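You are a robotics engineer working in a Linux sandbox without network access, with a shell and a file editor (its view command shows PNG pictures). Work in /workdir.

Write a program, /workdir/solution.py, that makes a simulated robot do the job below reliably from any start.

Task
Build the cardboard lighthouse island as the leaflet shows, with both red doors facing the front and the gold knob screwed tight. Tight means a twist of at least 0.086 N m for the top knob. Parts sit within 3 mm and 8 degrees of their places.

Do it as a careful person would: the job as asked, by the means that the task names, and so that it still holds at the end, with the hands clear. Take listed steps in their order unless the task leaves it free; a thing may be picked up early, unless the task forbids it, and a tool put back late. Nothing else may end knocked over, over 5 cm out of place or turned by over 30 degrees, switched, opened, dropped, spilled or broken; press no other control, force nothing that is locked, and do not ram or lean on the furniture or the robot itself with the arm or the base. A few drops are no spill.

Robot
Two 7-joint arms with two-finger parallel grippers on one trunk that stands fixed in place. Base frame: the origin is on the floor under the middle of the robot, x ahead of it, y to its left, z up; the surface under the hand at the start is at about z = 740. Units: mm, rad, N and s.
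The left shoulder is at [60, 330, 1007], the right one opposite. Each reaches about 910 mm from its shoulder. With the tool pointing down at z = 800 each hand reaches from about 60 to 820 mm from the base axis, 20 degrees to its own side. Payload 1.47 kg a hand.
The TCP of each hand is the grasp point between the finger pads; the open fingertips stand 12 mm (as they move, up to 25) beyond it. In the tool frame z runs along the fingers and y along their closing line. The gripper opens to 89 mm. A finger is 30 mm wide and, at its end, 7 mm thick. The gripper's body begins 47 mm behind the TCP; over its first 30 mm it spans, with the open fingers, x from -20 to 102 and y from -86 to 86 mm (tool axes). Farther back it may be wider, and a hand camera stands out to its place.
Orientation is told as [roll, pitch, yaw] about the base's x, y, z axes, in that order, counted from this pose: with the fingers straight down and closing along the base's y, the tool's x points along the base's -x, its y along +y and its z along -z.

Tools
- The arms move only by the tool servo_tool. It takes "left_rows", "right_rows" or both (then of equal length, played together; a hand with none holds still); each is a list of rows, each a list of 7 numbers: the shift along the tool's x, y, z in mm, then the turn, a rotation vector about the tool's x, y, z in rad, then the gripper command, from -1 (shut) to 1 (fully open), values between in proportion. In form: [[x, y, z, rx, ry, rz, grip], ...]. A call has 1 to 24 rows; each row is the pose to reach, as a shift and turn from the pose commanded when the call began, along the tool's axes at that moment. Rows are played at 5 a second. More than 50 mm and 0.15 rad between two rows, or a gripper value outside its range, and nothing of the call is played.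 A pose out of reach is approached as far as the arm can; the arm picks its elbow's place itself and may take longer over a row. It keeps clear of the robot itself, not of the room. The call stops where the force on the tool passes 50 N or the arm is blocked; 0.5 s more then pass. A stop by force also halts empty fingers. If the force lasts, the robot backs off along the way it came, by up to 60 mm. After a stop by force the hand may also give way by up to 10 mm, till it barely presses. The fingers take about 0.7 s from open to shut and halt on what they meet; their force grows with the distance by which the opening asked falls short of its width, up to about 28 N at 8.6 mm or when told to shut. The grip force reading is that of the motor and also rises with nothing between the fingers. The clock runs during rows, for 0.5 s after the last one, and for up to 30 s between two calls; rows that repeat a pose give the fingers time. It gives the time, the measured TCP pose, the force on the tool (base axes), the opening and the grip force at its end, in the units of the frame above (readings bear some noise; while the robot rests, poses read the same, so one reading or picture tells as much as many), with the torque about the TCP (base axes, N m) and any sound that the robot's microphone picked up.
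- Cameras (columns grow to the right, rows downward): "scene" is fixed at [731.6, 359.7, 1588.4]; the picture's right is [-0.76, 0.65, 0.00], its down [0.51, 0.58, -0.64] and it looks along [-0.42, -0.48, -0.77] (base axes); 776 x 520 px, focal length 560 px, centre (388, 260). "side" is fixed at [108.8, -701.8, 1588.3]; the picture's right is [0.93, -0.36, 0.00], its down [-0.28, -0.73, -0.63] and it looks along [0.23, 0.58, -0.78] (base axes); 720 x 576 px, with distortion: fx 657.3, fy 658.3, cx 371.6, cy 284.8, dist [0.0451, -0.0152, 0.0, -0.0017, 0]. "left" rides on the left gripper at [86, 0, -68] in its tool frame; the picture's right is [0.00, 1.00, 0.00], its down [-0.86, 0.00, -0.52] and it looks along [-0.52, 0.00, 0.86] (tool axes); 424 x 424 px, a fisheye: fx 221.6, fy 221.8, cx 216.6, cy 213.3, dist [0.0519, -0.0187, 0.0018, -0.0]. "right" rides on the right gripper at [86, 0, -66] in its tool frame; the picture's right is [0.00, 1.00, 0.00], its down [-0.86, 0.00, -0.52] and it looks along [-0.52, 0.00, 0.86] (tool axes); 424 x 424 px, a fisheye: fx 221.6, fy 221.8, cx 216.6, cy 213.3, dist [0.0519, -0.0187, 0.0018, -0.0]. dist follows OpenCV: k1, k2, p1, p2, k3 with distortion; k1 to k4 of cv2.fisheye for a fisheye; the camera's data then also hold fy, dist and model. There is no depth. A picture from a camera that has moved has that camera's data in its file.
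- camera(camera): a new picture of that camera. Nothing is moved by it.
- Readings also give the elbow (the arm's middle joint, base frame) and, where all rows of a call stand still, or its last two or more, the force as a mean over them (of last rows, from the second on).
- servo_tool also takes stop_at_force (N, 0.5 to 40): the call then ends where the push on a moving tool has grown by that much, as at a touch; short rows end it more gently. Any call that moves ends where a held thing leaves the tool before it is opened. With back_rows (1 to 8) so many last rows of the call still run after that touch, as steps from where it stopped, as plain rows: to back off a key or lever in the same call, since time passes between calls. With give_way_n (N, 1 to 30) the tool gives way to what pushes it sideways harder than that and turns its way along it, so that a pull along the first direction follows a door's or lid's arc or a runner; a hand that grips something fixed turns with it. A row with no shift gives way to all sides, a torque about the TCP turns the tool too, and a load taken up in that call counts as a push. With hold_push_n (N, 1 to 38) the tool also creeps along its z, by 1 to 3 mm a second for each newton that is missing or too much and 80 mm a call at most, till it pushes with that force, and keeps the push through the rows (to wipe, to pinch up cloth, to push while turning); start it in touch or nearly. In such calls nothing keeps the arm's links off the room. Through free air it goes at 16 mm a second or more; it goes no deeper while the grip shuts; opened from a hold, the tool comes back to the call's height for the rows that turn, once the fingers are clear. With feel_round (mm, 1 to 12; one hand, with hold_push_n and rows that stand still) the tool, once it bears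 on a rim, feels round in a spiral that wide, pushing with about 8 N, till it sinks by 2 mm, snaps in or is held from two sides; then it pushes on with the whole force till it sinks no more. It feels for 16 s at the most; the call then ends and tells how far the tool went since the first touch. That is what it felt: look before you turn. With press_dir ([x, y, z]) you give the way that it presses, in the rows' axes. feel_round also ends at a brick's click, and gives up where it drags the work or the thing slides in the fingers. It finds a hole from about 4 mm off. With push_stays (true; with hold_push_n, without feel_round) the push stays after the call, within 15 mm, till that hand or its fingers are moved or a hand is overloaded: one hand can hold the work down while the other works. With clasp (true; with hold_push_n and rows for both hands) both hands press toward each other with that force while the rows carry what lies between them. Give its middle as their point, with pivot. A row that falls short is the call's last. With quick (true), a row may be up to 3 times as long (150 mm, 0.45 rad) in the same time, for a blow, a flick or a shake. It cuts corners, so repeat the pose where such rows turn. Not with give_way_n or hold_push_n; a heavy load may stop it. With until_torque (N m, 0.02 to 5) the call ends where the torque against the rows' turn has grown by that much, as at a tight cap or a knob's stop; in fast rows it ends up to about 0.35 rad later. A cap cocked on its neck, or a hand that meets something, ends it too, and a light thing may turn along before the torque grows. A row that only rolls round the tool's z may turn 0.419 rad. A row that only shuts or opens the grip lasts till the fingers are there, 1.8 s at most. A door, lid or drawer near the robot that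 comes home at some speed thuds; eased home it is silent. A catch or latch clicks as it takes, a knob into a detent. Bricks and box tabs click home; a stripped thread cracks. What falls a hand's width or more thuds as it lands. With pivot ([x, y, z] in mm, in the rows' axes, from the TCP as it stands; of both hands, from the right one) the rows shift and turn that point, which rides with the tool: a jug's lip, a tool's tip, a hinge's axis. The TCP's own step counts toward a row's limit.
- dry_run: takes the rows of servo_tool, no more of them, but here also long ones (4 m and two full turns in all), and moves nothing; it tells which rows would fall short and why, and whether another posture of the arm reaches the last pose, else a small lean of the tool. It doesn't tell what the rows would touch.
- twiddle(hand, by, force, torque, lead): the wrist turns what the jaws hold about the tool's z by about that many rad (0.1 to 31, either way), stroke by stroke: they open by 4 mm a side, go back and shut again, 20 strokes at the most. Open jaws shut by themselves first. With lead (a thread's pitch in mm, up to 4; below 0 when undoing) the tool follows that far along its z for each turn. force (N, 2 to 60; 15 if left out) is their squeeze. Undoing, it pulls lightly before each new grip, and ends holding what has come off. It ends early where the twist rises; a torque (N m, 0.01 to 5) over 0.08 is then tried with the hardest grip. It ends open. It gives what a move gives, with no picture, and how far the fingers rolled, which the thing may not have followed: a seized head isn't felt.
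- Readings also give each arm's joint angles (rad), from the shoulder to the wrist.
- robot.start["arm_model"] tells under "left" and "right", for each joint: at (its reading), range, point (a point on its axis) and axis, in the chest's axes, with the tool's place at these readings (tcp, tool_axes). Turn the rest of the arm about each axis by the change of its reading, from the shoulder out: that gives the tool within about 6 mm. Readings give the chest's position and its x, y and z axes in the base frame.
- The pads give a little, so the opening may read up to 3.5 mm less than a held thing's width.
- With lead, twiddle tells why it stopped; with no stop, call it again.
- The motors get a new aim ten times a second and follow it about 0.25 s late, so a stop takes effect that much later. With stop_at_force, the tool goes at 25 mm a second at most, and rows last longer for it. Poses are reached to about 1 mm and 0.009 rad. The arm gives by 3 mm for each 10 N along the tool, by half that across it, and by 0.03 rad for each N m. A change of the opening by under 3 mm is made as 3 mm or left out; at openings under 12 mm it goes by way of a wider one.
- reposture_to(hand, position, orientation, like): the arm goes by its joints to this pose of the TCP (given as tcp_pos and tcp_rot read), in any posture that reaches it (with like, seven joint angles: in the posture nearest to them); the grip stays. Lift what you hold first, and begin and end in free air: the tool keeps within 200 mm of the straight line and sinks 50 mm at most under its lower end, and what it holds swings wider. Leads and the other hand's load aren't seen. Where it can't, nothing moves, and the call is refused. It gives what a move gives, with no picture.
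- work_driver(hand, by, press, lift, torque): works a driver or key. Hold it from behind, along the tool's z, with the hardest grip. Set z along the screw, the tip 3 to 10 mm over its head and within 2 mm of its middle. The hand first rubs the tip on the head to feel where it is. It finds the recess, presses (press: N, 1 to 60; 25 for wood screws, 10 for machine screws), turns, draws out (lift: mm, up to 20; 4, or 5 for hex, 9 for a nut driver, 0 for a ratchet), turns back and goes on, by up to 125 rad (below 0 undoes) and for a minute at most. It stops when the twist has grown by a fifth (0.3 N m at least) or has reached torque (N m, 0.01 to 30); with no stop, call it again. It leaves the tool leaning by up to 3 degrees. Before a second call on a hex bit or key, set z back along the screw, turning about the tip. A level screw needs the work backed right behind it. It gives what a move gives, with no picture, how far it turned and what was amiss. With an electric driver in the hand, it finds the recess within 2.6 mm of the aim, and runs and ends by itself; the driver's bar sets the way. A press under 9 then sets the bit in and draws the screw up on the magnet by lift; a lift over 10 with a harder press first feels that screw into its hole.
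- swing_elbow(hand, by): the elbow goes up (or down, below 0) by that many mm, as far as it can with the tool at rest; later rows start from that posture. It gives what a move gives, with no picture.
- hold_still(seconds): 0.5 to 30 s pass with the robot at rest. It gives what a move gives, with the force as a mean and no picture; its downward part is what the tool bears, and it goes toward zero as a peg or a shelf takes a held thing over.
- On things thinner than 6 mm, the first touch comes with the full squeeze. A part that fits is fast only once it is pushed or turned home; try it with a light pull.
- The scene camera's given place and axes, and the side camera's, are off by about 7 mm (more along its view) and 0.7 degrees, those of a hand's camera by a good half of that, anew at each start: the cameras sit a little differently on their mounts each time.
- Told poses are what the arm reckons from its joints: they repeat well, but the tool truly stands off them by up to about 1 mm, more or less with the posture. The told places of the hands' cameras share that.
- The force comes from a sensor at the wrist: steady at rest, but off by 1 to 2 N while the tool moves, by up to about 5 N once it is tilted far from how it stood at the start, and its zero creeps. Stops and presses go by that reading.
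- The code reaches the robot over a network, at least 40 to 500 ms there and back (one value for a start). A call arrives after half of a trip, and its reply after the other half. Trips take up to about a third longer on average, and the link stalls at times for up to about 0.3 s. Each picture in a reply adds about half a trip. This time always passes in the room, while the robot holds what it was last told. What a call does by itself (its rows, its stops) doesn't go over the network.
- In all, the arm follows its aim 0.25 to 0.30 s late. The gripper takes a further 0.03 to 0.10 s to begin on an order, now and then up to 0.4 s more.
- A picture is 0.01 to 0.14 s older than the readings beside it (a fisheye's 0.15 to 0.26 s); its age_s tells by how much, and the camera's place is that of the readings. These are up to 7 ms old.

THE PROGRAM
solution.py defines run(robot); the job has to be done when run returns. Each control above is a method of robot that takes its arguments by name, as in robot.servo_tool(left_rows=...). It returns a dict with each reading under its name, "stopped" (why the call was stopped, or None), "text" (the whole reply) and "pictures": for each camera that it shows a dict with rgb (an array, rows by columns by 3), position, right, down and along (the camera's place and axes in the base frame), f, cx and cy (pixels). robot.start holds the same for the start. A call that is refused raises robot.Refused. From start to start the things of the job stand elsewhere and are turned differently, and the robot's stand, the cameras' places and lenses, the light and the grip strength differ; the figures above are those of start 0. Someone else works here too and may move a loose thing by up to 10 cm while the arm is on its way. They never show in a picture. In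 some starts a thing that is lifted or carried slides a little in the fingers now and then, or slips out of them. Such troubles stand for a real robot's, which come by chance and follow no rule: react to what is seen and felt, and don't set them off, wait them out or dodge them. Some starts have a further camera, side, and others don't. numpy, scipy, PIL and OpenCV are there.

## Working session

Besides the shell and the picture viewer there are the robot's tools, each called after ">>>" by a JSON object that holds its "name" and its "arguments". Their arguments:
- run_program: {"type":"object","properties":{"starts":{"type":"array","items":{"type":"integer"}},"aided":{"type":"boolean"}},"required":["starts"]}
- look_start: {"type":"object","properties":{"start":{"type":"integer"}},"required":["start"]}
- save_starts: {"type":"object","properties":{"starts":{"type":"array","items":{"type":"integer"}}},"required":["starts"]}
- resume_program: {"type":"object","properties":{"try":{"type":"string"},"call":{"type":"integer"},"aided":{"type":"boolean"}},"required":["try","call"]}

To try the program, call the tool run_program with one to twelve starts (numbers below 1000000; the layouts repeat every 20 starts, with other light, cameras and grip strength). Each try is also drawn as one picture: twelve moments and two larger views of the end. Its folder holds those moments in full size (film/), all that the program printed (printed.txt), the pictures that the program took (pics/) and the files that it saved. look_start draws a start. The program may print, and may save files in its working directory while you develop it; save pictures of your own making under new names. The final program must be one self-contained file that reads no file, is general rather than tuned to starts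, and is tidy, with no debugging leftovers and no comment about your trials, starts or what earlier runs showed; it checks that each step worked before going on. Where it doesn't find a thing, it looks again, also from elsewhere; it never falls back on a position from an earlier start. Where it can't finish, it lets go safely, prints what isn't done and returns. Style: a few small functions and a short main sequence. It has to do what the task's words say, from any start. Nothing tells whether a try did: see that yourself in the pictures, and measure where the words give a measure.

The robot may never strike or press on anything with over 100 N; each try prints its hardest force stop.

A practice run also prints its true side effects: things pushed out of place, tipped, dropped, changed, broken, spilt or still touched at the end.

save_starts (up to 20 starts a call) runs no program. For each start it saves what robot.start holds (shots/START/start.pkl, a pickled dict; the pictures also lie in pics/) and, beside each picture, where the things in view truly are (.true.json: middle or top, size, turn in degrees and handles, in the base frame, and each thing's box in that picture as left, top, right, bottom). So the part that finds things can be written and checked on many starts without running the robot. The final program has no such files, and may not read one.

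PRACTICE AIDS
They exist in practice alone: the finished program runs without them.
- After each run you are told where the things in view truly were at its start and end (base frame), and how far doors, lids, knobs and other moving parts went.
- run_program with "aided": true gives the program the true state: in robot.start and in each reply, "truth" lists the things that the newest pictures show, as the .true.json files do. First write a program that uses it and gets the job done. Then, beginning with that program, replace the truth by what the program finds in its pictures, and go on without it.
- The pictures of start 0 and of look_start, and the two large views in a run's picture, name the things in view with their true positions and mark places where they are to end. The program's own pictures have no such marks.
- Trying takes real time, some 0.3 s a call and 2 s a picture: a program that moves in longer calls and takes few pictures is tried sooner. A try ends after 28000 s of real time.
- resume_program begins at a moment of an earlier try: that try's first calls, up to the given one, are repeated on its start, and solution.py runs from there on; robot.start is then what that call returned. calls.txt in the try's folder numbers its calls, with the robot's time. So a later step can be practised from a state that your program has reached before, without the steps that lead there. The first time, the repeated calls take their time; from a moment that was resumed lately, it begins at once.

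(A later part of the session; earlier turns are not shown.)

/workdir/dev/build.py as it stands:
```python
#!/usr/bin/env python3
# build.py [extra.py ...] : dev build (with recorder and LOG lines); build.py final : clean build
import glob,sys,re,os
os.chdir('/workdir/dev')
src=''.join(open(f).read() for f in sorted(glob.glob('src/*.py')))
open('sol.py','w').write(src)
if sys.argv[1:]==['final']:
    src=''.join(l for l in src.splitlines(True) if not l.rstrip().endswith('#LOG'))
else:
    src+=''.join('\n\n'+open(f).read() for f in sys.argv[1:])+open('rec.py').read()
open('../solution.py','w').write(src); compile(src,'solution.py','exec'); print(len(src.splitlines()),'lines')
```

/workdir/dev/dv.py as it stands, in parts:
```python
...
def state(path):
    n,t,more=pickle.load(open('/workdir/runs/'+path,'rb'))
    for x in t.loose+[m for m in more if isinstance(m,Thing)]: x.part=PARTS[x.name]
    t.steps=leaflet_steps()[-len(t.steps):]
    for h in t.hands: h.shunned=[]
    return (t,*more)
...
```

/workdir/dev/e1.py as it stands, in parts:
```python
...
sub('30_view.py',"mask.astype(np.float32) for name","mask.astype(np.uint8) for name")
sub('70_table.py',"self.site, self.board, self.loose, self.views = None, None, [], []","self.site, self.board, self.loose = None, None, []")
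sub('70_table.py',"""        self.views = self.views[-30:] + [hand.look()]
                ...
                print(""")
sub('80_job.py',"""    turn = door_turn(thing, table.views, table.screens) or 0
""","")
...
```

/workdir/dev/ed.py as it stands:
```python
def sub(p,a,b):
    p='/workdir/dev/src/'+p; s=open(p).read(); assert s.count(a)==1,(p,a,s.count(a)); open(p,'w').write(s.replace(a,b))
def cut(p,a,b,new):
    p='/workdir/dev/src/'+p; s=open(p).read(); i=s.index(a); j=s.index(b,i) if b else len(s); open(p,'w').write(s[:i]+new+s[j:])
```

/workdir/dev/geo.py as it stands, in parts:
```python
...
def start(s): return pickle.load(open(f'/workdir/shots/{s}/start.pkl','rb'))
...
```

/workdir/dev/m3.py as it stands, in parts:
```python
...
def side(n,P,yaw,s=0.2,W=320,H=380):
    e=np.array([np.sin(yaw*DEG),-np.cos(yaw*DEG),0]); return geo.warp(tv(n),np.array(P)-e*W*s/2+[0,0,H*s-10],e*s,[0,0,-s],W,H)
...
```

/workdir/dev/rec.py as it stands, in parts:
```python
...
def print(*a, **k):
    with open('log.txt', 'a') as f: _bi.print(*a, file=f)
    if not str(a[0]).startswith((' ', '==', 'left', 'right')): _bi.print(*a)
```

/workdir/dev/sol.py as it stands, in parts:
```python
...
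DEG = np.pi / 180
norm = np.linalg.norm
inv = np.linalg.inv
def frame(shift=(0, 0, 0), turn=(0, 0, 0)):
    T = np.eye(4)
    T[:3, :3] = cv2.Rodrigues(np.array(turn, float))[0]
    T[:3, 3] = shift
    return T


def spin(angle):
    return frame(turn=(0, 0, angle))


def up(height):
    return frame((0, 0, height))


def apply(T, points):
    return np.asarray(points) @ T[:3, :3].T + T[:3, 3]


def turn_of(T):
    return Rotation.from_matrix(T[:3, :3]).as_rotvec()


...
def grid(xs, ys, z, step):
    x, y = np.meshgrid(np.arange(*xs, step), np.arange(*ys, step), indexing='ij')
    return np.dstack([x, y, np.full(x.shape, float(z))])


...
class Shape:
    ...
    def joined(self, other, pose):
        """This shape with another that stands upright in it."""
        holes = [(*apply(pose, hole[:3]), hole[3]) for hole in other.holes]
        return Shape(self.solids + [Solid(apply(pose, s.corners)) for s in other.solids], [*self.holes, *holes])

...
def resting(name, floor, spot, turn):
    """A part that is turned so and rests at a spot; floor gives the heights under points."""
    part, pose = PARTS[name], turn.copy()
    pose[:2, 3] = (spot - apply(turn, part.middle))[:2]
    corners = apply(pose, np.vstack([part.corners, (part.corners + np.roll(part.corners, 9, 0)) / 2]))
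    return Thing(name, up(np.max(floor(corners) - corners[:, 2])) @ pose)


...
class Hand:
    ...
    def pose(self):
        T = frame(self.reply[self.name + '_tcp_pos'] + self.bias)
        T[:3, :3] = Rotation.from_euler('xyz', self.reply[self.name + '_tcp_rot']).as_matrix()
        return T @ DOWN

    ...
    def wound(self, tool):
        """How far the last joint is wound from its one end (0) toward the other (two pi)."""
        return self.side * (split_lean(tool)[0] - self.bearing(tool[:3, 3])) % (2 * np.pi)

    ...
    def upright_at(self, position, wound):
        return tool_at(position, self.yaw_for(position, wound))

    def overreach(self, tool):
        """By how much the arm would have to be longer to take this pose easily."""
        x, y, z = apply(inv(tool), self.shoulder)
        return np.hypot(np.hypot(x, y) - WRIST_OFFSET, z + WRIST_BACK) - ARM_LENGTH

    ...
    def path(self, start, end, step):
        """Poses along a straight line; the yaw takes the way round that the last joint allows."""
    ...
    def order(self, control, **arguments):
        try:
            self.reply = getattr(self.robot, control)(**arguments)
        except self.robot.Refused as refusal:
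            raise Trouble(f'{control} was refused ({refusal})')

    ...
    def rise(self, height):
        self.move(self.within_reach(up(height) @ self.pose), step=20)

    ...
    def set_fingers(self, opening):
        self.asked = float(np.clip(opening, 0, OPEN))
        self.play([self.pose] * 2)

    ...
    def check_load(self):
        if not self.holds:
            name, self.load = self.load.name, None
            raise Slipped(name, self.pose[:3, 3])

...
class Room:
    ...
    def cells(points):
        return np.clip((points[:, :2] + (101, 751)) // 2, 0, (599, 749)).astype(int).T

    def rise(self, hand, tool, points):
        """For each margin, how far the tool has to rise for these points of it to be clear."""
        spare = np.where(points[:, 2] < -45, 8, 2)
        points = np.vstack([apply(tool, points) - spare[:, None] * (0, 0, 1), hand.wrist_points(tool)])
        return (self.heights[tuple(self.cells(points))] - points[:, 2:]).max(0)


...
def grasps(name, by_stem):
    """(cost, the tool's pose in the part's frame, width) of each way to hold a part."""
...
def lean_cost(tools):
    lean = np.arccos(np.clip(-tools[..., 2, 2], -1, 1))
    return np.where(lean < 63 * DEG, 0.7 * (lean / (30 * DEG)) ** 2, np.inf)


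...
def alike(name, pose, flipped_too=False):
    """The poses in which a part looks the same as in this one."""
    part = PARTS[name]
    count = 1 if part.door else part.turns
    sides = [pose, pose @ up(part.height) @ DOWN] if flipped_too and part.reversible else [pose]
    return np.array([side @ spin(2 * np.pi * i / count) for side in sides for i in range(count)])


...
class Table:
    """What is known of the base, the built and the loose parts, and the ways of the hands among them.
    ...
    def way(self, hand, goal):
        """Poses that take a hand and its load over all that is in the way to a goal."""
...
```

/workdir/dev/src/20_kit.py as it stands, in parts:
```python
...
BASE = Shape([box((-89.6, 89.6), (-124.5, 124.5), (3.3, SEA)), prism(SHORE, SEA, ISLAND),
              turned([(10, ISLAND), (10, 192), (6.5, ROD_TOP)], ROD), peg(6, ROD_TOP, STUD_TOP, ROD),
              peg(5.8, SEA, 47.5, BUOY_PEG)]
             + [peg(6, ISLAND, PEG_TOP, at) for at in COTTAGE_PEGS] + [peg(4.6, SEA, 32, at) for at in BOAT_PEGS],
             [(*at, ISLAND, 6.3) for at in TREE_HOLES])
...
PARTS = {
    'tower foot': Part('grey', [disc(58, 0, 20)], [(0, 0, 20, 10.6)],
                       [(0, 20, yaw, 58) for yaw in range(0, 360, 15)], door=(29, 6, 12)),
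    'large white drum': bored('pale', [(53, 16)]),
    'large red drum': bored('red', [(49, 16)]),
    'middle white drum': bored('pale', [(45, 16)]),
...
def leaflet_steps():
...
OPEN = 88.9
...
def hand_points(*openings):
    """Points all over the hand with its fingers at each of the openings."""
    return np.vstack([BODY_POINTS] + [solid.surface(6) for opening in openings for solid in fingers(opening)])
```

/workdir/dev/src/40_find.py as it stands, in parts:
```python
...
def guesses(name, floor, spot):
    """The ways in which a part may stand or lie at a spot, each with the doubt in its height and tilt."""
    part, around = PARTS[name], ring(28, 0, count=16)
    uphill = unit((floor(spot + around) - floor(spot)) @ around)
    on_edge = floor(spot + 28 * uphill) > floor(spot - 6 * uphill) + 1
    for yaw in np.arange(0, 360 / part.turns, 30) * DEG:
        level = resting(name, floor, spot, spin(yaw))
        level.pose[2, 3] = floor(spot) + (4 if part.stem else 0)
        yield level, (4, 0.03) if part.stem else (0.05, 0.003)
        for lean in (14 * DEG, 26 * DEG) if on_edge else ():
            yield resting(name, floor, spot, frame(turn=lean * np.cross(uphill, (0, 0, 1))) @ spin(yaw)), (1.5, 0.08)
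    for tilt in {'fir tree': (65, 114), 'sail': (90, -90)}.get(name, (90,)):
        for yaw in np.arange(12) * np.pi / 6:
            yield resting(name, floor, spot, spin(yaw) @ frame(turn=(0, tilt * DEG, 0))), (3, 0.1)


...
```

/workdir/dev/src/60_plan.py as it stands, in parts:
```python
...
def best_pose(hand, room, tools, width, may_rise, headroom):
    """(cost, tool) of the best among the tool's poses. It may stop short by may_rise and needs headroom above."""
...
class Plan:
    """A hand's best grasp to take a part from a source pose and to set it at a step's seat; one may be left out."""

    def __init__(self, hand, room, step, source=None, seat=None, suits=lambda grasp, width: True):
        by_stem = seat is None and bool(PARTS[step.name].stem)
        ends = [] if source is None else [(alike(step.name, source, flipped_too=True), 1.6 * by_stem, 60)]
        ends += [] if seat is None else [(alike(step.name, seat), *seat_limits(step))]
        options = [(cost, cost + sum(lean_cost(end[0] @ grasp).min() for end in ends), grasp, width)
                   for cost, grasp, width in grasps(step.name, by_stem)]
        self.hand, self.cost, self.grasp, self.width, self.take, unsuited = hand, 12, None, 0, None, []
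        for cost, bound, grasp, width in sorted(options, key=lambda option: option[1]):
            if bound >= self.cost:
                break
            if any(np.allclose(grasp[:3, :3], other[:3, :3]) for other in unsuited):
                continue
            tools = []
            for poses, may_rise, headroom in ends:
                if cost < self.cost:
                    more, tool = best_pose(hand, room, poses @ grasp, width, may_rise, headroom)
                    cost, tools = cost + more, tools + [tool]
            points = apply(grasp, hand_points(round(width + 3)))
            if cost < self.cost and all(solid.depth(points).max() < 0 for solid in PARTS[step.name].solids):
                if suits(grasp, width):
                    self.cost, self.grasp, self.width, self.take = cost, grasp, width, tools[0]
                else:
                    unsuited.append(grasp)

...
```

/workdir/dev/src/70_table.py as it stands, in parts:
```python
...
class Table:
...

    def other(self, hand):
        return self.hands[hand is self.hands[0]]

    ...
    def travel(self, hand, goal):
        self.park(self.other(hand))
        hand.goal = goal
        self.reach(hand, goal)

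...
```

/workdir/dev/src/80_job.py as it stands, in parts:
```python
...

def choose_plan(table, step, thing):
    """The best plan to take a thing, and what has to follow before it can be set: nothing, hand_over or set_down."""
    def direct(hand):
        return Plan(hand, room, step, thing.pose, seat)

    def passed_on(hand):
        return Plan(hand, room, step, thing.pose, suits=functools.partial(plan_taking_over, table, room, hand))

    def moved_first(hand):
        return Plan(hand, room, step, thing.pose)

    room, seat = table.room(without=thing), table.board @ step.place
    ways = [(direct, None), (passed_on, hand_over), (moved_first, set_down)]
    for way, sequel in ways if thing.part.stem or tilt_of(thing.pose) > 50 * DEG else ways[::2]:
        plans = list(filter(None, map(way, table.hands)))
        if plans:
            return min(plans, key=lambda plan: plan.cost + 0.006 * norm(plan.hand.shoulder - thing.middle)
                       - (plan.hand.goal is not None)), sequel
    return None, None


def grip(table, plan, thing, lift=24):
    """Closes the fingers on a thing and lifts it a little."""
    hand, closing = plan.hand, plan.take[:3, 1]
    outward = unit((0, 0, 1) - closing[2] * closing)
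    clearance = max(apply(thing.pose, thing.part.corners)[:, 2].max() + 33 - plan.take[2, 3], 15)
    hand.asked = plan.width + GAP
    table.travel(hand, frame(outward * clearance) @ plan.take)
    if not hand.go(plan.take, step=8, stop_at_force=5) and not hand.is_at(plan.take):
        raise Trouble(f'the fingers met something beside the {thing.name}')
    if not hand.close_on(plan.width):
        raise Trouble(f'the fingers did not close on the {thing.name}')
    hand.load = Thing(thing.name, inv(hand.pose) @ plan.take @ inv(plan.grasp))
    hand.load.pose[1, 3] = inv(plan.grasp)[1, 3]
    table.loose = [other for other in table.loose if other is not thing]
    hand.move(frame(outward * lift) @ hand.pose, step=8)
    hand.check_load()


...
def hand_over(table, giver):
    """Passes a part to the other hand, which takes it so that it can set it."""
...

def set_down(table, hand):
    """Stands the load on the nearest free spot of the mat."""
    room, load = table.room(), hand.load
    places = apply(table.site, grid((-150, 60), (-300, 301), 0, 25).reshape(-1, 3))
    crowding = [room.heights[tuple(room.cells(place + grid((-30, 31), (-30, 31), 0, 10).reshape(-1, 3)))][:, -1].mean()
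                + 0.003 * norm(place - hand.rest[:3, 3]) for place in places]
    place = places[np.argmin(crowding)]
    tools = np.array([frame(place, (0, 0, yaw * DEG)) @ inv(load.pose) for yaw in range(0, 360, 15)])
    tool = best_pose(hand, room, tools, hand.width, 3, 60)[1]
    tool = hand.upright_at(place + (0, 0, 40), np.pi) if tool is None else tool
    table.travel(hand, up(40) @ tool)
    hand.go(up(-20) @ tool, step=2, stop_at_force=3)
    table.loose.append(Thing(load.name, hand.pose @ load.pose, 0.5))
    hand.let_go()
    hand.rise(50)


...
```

```bash
cd /workdir/dev && cat > t8.py <<'EOF'
from dv import *
t,=state('025_start53/state_6.pkl'); allsteps=leaflet_steps(); t.loose=[]
for k in (18,19):
    step=allsteps[k]; t.model=BASE
    for s in allsteps[:k]: t.model=t.model.joined(PARTS[s.name],s.place)
    room=t.room(); th=resting('chimney pot',t.floor,np.array((330,-300,750.)),spin(1)@frame(turn=(0,90*DEG,0))); h=t.hands[1]
    print(th.pose[:3,3],t.site[2,3])
    for c,g,w in grasps('chimney pot',False):
        p=round(np.degrees(np.arccos(-g[2,2])))
        if p in (45,) and g[2,0]<0 and inv(g)[0,3]<0:
            pts=hand_points(15,25); o=[]
            for P in (th.pose,t.board@step.place):
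                T=[x for x in alike(step.name,P,True)@g if lean_cost(x)<50 and abs(h.wound(x)-np.pi)<152*DEG and h.overreach(up(50)@x)<0]
                r=[room.rise(h,x,pts)[0] for x in T]; x=T[np.argmin(r)]
                W=apply(x,pts); d=room.heights[tuple(room.cells(W))][:,0]-W[:,2]+np.where(pts[:,2]<-45,8,2)
                o+=[min(r),*pts[d.argmax()]]
            print(k,p,round(g[2,0],1),inv(g)[:3,3],round(c,1),np.array(o))
EOF
python3 t8.py
```

```text
[ 325.68 -306.73  756.34] 748.8246666086486
18 45 -0.7 [-3.34  0.   32.6 ] 1.9 [  2.52 -15.    20.3   25.02   9.56  15.     7.5   24.95]
18 45 -0.7 [-3.34  0.   31.1 ] 1.5 [  3.55 -15.    20.3   25.02  10.62  15.     7.5   24.95]
18 45 -0.7 [-3.34  0.   29.6 ] 1.1 [  4.57 -15.    20.3   25.02  11.68  15.     7.5   24.95]
18 45 -0.7 [-3.34  0.   28.1 ] 0.6 [  5.59 -15.    20.3   25.02  12.74  15.     7.5   24.95]
18 45 -0.7 [-3.34  0.   26.6 ] 0.2 [  6.62 -15.    20.3   25.02  13.85  15.   -12.5   25.02]
18 45 -0.7 [-3.34  0.   25.1 ] 0.2 [  7.64 -15.    20.3   25.02  14.91  15.   -12.5   25.02]
18 45 -0.7 [-3.34  0.   23.6 ] 0.2 [  8.67 -15.    20.3   25.02  15.97  15.   -12.5   25.02]
[ 325.68 -306.73  756.34] 748.8246666086486
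19 45 -0.7 [-3.34  0.   32.6 ] 1.9 [  2.52 -15.    20.3   25.02   1.61  15.   -12.5   25.02]
19 45 -0.7 [-3.34  0.   31.1 ] 1.5 [  3.55 -15.    20.3   25.02   3.55   5.    10.1   24.95]
19 45 -0.7 [-3.34  0.   29.6 ] 1.1 [  4.57 -15.    20.3   25.02   6.73  10.     7.5   22.95]
19 45 -0.7 [-3.34  0.   28.1 ] 0.6 [  5.59 -15.    20.3   25.02   8.74  15.     7.5   24.95]
19 45 -0.7 [-3.34  0.   26.6 ] 0.2 [  6.62 -15.    20.3   25.02   9.8   15.     7.5   24.95]
19 45 -0.7 [-3.34  0.   25.1 ] 0.2 [  7.64 -15.    20.3   25.02  10.91  15.    12.5   25.02]
19 45 -0.7 [-3.34  0.   23.6 ] 0.2 [  8.67 -15.    20.3   25.02  15.92  15.    -7.5   24.95]
```

```bash
cd /workdir/dev && cat >> t8.py <<'EOF'
g=[g for c,g,w in grasps('chimney pot',False) if round(np.degrees(np.arccos(-g[2,2])))==45 and g[2,0]<0 and inv(g)[0,3]<0][0]
for x in alike(step.name,th.pose,True)@g:
    if lean_cost(x)<50:
        W=apply(x,pts); d=room.heights[tuple(room.cells(W))][:,0]-W[:,2]+np.where(pts[:,2]<-45,8,2)
        print(x[2,:3],round(h.wound(x)/DEG),round(h.overreach(x)),room.rise(h,x,pts),d.max(),pts[d.argmax()],W[d.argmax()])
EOF
python3 t8.py | tail -16
```

```text
19 45 -0.7 [-3.34  0.   25.1 ] 0.2 [  7.64 -15.    20.3   25.02  10.91  15.    12.5   25.02]
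19 45 -0.7 [-3.34  0.   23.6 ] 0.2 [  8.67 -15.    20.3   25.02  15.92  15.    -7.5   24.95]
[ 0.71  0.   -0.71] 311 -276 [24.2  24.2  28.19 35.68] 24.200059031569594 [ -57.      4.75 -117.62] [ 399.57 -182.85  824.62]
[ 0.68  0.26 -0.68] 304 -243 [21.31 21.31 26.51 33.85] 21.309905928961825 [ -57.     14.25 -112.25] [ 403.98 -190.2   822.31]
[ 0.61  0.5  -0.61] 297 -205 [ 7.13  9.01 16.52 28.8 ] 7.1292241339704105 [-15.   -20.3   25.02] [ 346.61 -304.    743.7 ]
[ 0.5   0.71 -0.5 ] 289 -166 [12.22 12.22 12.22 19.66] 12.21749626288647 [-14.   -64.5  -45.81] [ 426.59 -296.68  744.61]
[ 0.5  -0.71 -0.5 ] 333 -318 [12.22 12.22 12.22 12.22] 12.217496262886584 [-14.    64.5  -45.81] [ 292.82 -210.79  744.61]
[ 0.61 -0.5  -0.61] 325 -316 [ 7.13  7.13  7.13 28.52] 7.1292241339704105 [-15.    20.3   25.02] [ 319.45 -286.56  743.7 ]
[ 0.68 -0.26 -0.68] 318 -301 [17.94 21.35 27.74 35.08] 17.938080091258485 [ -57.  -19. -123.] [ 405.37 -182.06  830.89]
[ 0.5  -0.71 -0.5 ] 144 -332 [12.22 12.22 12.22 12.22] 12.217496262886584 [-14.    64.5  -45.81] [ 367.18 -389.21  744.61]
[ 0.61 -0.5  -0.61] 138 -384 [7.13 7.13 7.13 7.13] 7.1292241339704105 [-15.    20.3   25.02] [ 340.55 -313.44  743.7 ]
[ 0.68 -0.26 -0.68] 132 -438 [  2.52   2.52   2.52 140.5 ] 2.520893446134778 [-15.    20.3   25.02] [ 342.84 -314.91  748.3 ]
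[ 0.71 -0.   -0.71] 127 -490 [164.46 164.46 164.46 164.46] -2.635023602296087 [-15.    12.5   25.02] [ 337.49 -311.47  753.46]
[ 0.68  0.26 -0.68] 122 -530 [181.6  190.59 190.59 190.59] 2.520893446134778 [-15.   -20.3   25.02] [ 311.1  -294.53  748.3 ]
[ 0.61  0.5  -0.61] 116 -548 [219.97 220.63 228.55 237.78] 219.97475184995812 [  -0.   -50.1 -220. ] [ 126.44 -369.25  888.03]
[ 0.5   0.71 -0.5 ] 110 -549 [282.97 283.92 287.42 297.57] 282.96954196655815 [  -6.52  -49.52 -178.  ] [ 135.91 -345.52  825.03]
```

```bash
cd /workdir/dev && cat > e.py <<'EOF'
from ed import *
cut('80_job.py',"def choose_plan","def grip(",'''def plan_standing(table, room, hand, held, width):
    """The poses (one or none) of a hand that stands the next part, held so, on a free spot of the mat."""
    tools = np.array([frame(table.free_spot(room, hand)) @ spin(yaw * DEG) for yaw in range(0, 360, 15)]) @ held
    tool = best_pose(hand, room, tools, width, 3, 60)[1]
    return [] if tool is None or PARTS[table.steps[0].name].stem else [tool]


def choose_plan(table, step, thing):
    """The best plan to take a thing, and what has to follow before it can be set: nothing, set_down or hand_over."""
    room = table.room(without=thing)
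    for seat, test, sequel in [(table.board @ step.place, None, None), (None, plan_standing, set_down),
                               (None, plan_taking_over, hand_over), (None, None, set_down)]:
        plans = [Plan(hand, room, step, thing.pose, seat, test and functools.partial(test, table, room, hand))
                 for hand in table.hands]
        if any(plans):
            return min(filter(None, plans), key=lambda plan: plan.cost - (plan.hand.goal is not None)
                       + 0.006 * norm(plan.hand.shoulder - thing.middle)), sequel
    return None, None


''')
sub('80_job.py',"    tools = np.array([frame(table.free_spot(room, hand)) @ spin(yaw * DEG) for yaw in range(0, 360, 15)]) @ held\n","    tools = frame(table.free_spot(room, hand)) @ [spin(yaw * DEG) @ held for yaw in range(0, 360, 15)]\n")
sub('60_plan.py',"suits=lambda grasp, width: True):","suits=None):")
sub('60_plan.py',"if suits(grasp, width):","if not suits or suits(grasp, width):")
sub('60_plan.py','''one may be left out."""''','''one may be left out.

    suits is a further test of the grasp and its width."""''')
cut('80_job.py',"def set_down","    table.travel(hand, up(40) @ tool)",'''def set_down(table, hand):
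    """Stands or else lays the load on a free spot of the mat."""
    room, load = table.room(), hand.load
    lying = hand.upright_at(table.free_spot(room, hand) + (0, 0, 40), np.pi)
    tool = [*plan_standing(table, room, hand, inv(load.pose), hand.width), lying][0]
''')
sub('70_table.py',"    def other(self, hand):",'''    def free_spot(self, room, hand):
        """The place on the mat with most room round it, on a hand's side."""
        def crowding(place):
            heights = room.heights[tuple(room.cells(place + patch))][:, -1]
            return np.maximum(heights, place[2]).mean() + 0.003 * norm(place - hand.rest[:3, 3])

        patch = grid((-50, 51), (-50, 51), 0, 10).reshape(-1, 3)
        return min(apply(self.site, grid((-125, 60), (-300, 301), 0, 25).reshape(-1, 3)), key=crowding)

    def other(self, hand):''')
sub('40_find.py',"    for tilt in {'fir tree': (65, 114), 'sail': (90, -90)}.get(name, (90,)):\n","    for tilt in {'fir tree': (65, 114), 'sail': (90, -90)}.get(name, (90,)):\n")
EOF
python3 e.py; python3 build.py; time python3 t7.py | grep -v "None"
```

```text
1695 lines
sail 105 right hand_over 4.8 [15.83 -0.72  0.  ] [ 1.   -0.   23.62] 4.0
sail 90 right hand_over 1.5 [-0.  0.  0.] [ 1.    0.   23.62] 2.1
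sail 90 right hand_over 1.8 [0. 0. 0.] [ 1.    0.   23.62] 2.5
sail 90 right hand_over 6.0 [-0.  0.  0.] [-1.    0.   23.62] 3.3
sail 90 right hand_over 1.5 [-0. -0. -0.] [ 1.    0.   23.62] 2.6
sail 90 left hand_over 1.5 [-0.  0.  0.] [ 1.    0.   23.62] 2.5
tower roof 180 right hand_over 3.9 [ 57.16 -18.25   0.  ] [-5.54  0.   14.98] 2.9
cottage roof 180 right hand_over 4.0 [32.42 50.49  0.  ] [-5.54 -0.   14.98] 1.9
buoy 180 right hand_over 3.1 [ 57.16 -18.25   0.  ] [-3.8   0.   16.58] 5.7
gold knob 180 right hand_over 3.5 [ 57.16 -18.25   0.  ] [ 6.59  0.   12.05] 1.8
tower foot 180 right hand_over 3.0 [ 57.16 -18.25   0.  ] [-0.34  0.   10.82] 34.7
cottage 180 right hand_over 3.1 [32.42 50.49  0.  ] [ 1.39 -0.   11.47] 2.2
chimney pot 90 right set_down -0.1 [-0. -0. -0.] [-8.    0.   23.95] 31.7
boat 90 none 0.07768917083740234
fir tree 114 right hand_over 0.3 [12.69  7.28  0.  ] [ 2.07  0.   13.62] 2.3
real	1m52.223s
user	1m51.791s
sys	0m0.254s
```

```bash
cd /workdir/dev && python3 - <<'EOF'
from ed import *
sub('80_job.py',"(0, 0, 40), np.pi)\n    tool = [*plan","(0, 0, 40), np.pi / 2)\n    tool = [*plan")
EOF
cat > drop.py <<'EOF'
# test patch: lets some parts fall on their first carry, to exercise the recovery
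_reach, _dropped, _rng = Table.reach, set(), []
DROP_P = 0.25
def _dropping(self, hand, goal):
    if not _rng: _rng.append(np.random.default_rng(int(abs(hand.robot.start['left_tcp_pos'][0]) * 10 + hand.robot.start['pictures']['left']['rgb'].sum()) % 100000))
    key = len(self.steps)
    if hand.load and key not in _dropped:
        _dropped.add(key)
        if _rng[0].random() < DROP_P:
            poses = [hand.pose]
            for w in self.way(hand, goal): poses += hand.path(poses[-1], w, 45)
            k = min(int(_rng[0].uniform(0.25, 0.85) * len(poses)) + 1, 20); poses = (poses + poses[-1:] * 3)[1:k + 3]
            rows = [[*map(float, T[:3, 3]), *map(float, turn_of(T)), float(2 * (hand.asked + (9 if i >= k - 2 else 0)) / OPEN - 1)] for i, T in enumerate(inv(hand.pose) @ p for p in poses)]
            hand.order('servo_tool', **{hand.name + '_rows': rows})
            print('   DROP', hand.load.name, hand.pose[:3, 3], 'board', self.board[:3, 3], hand.reply['stopped'])
            hand.set_fingers(hand.asked); hand.check_load()
    return _reach(self, hand, goal)
Table.reach = _dropping
EOF
python3 build.py drop.py
```

```text
1715 lines
```

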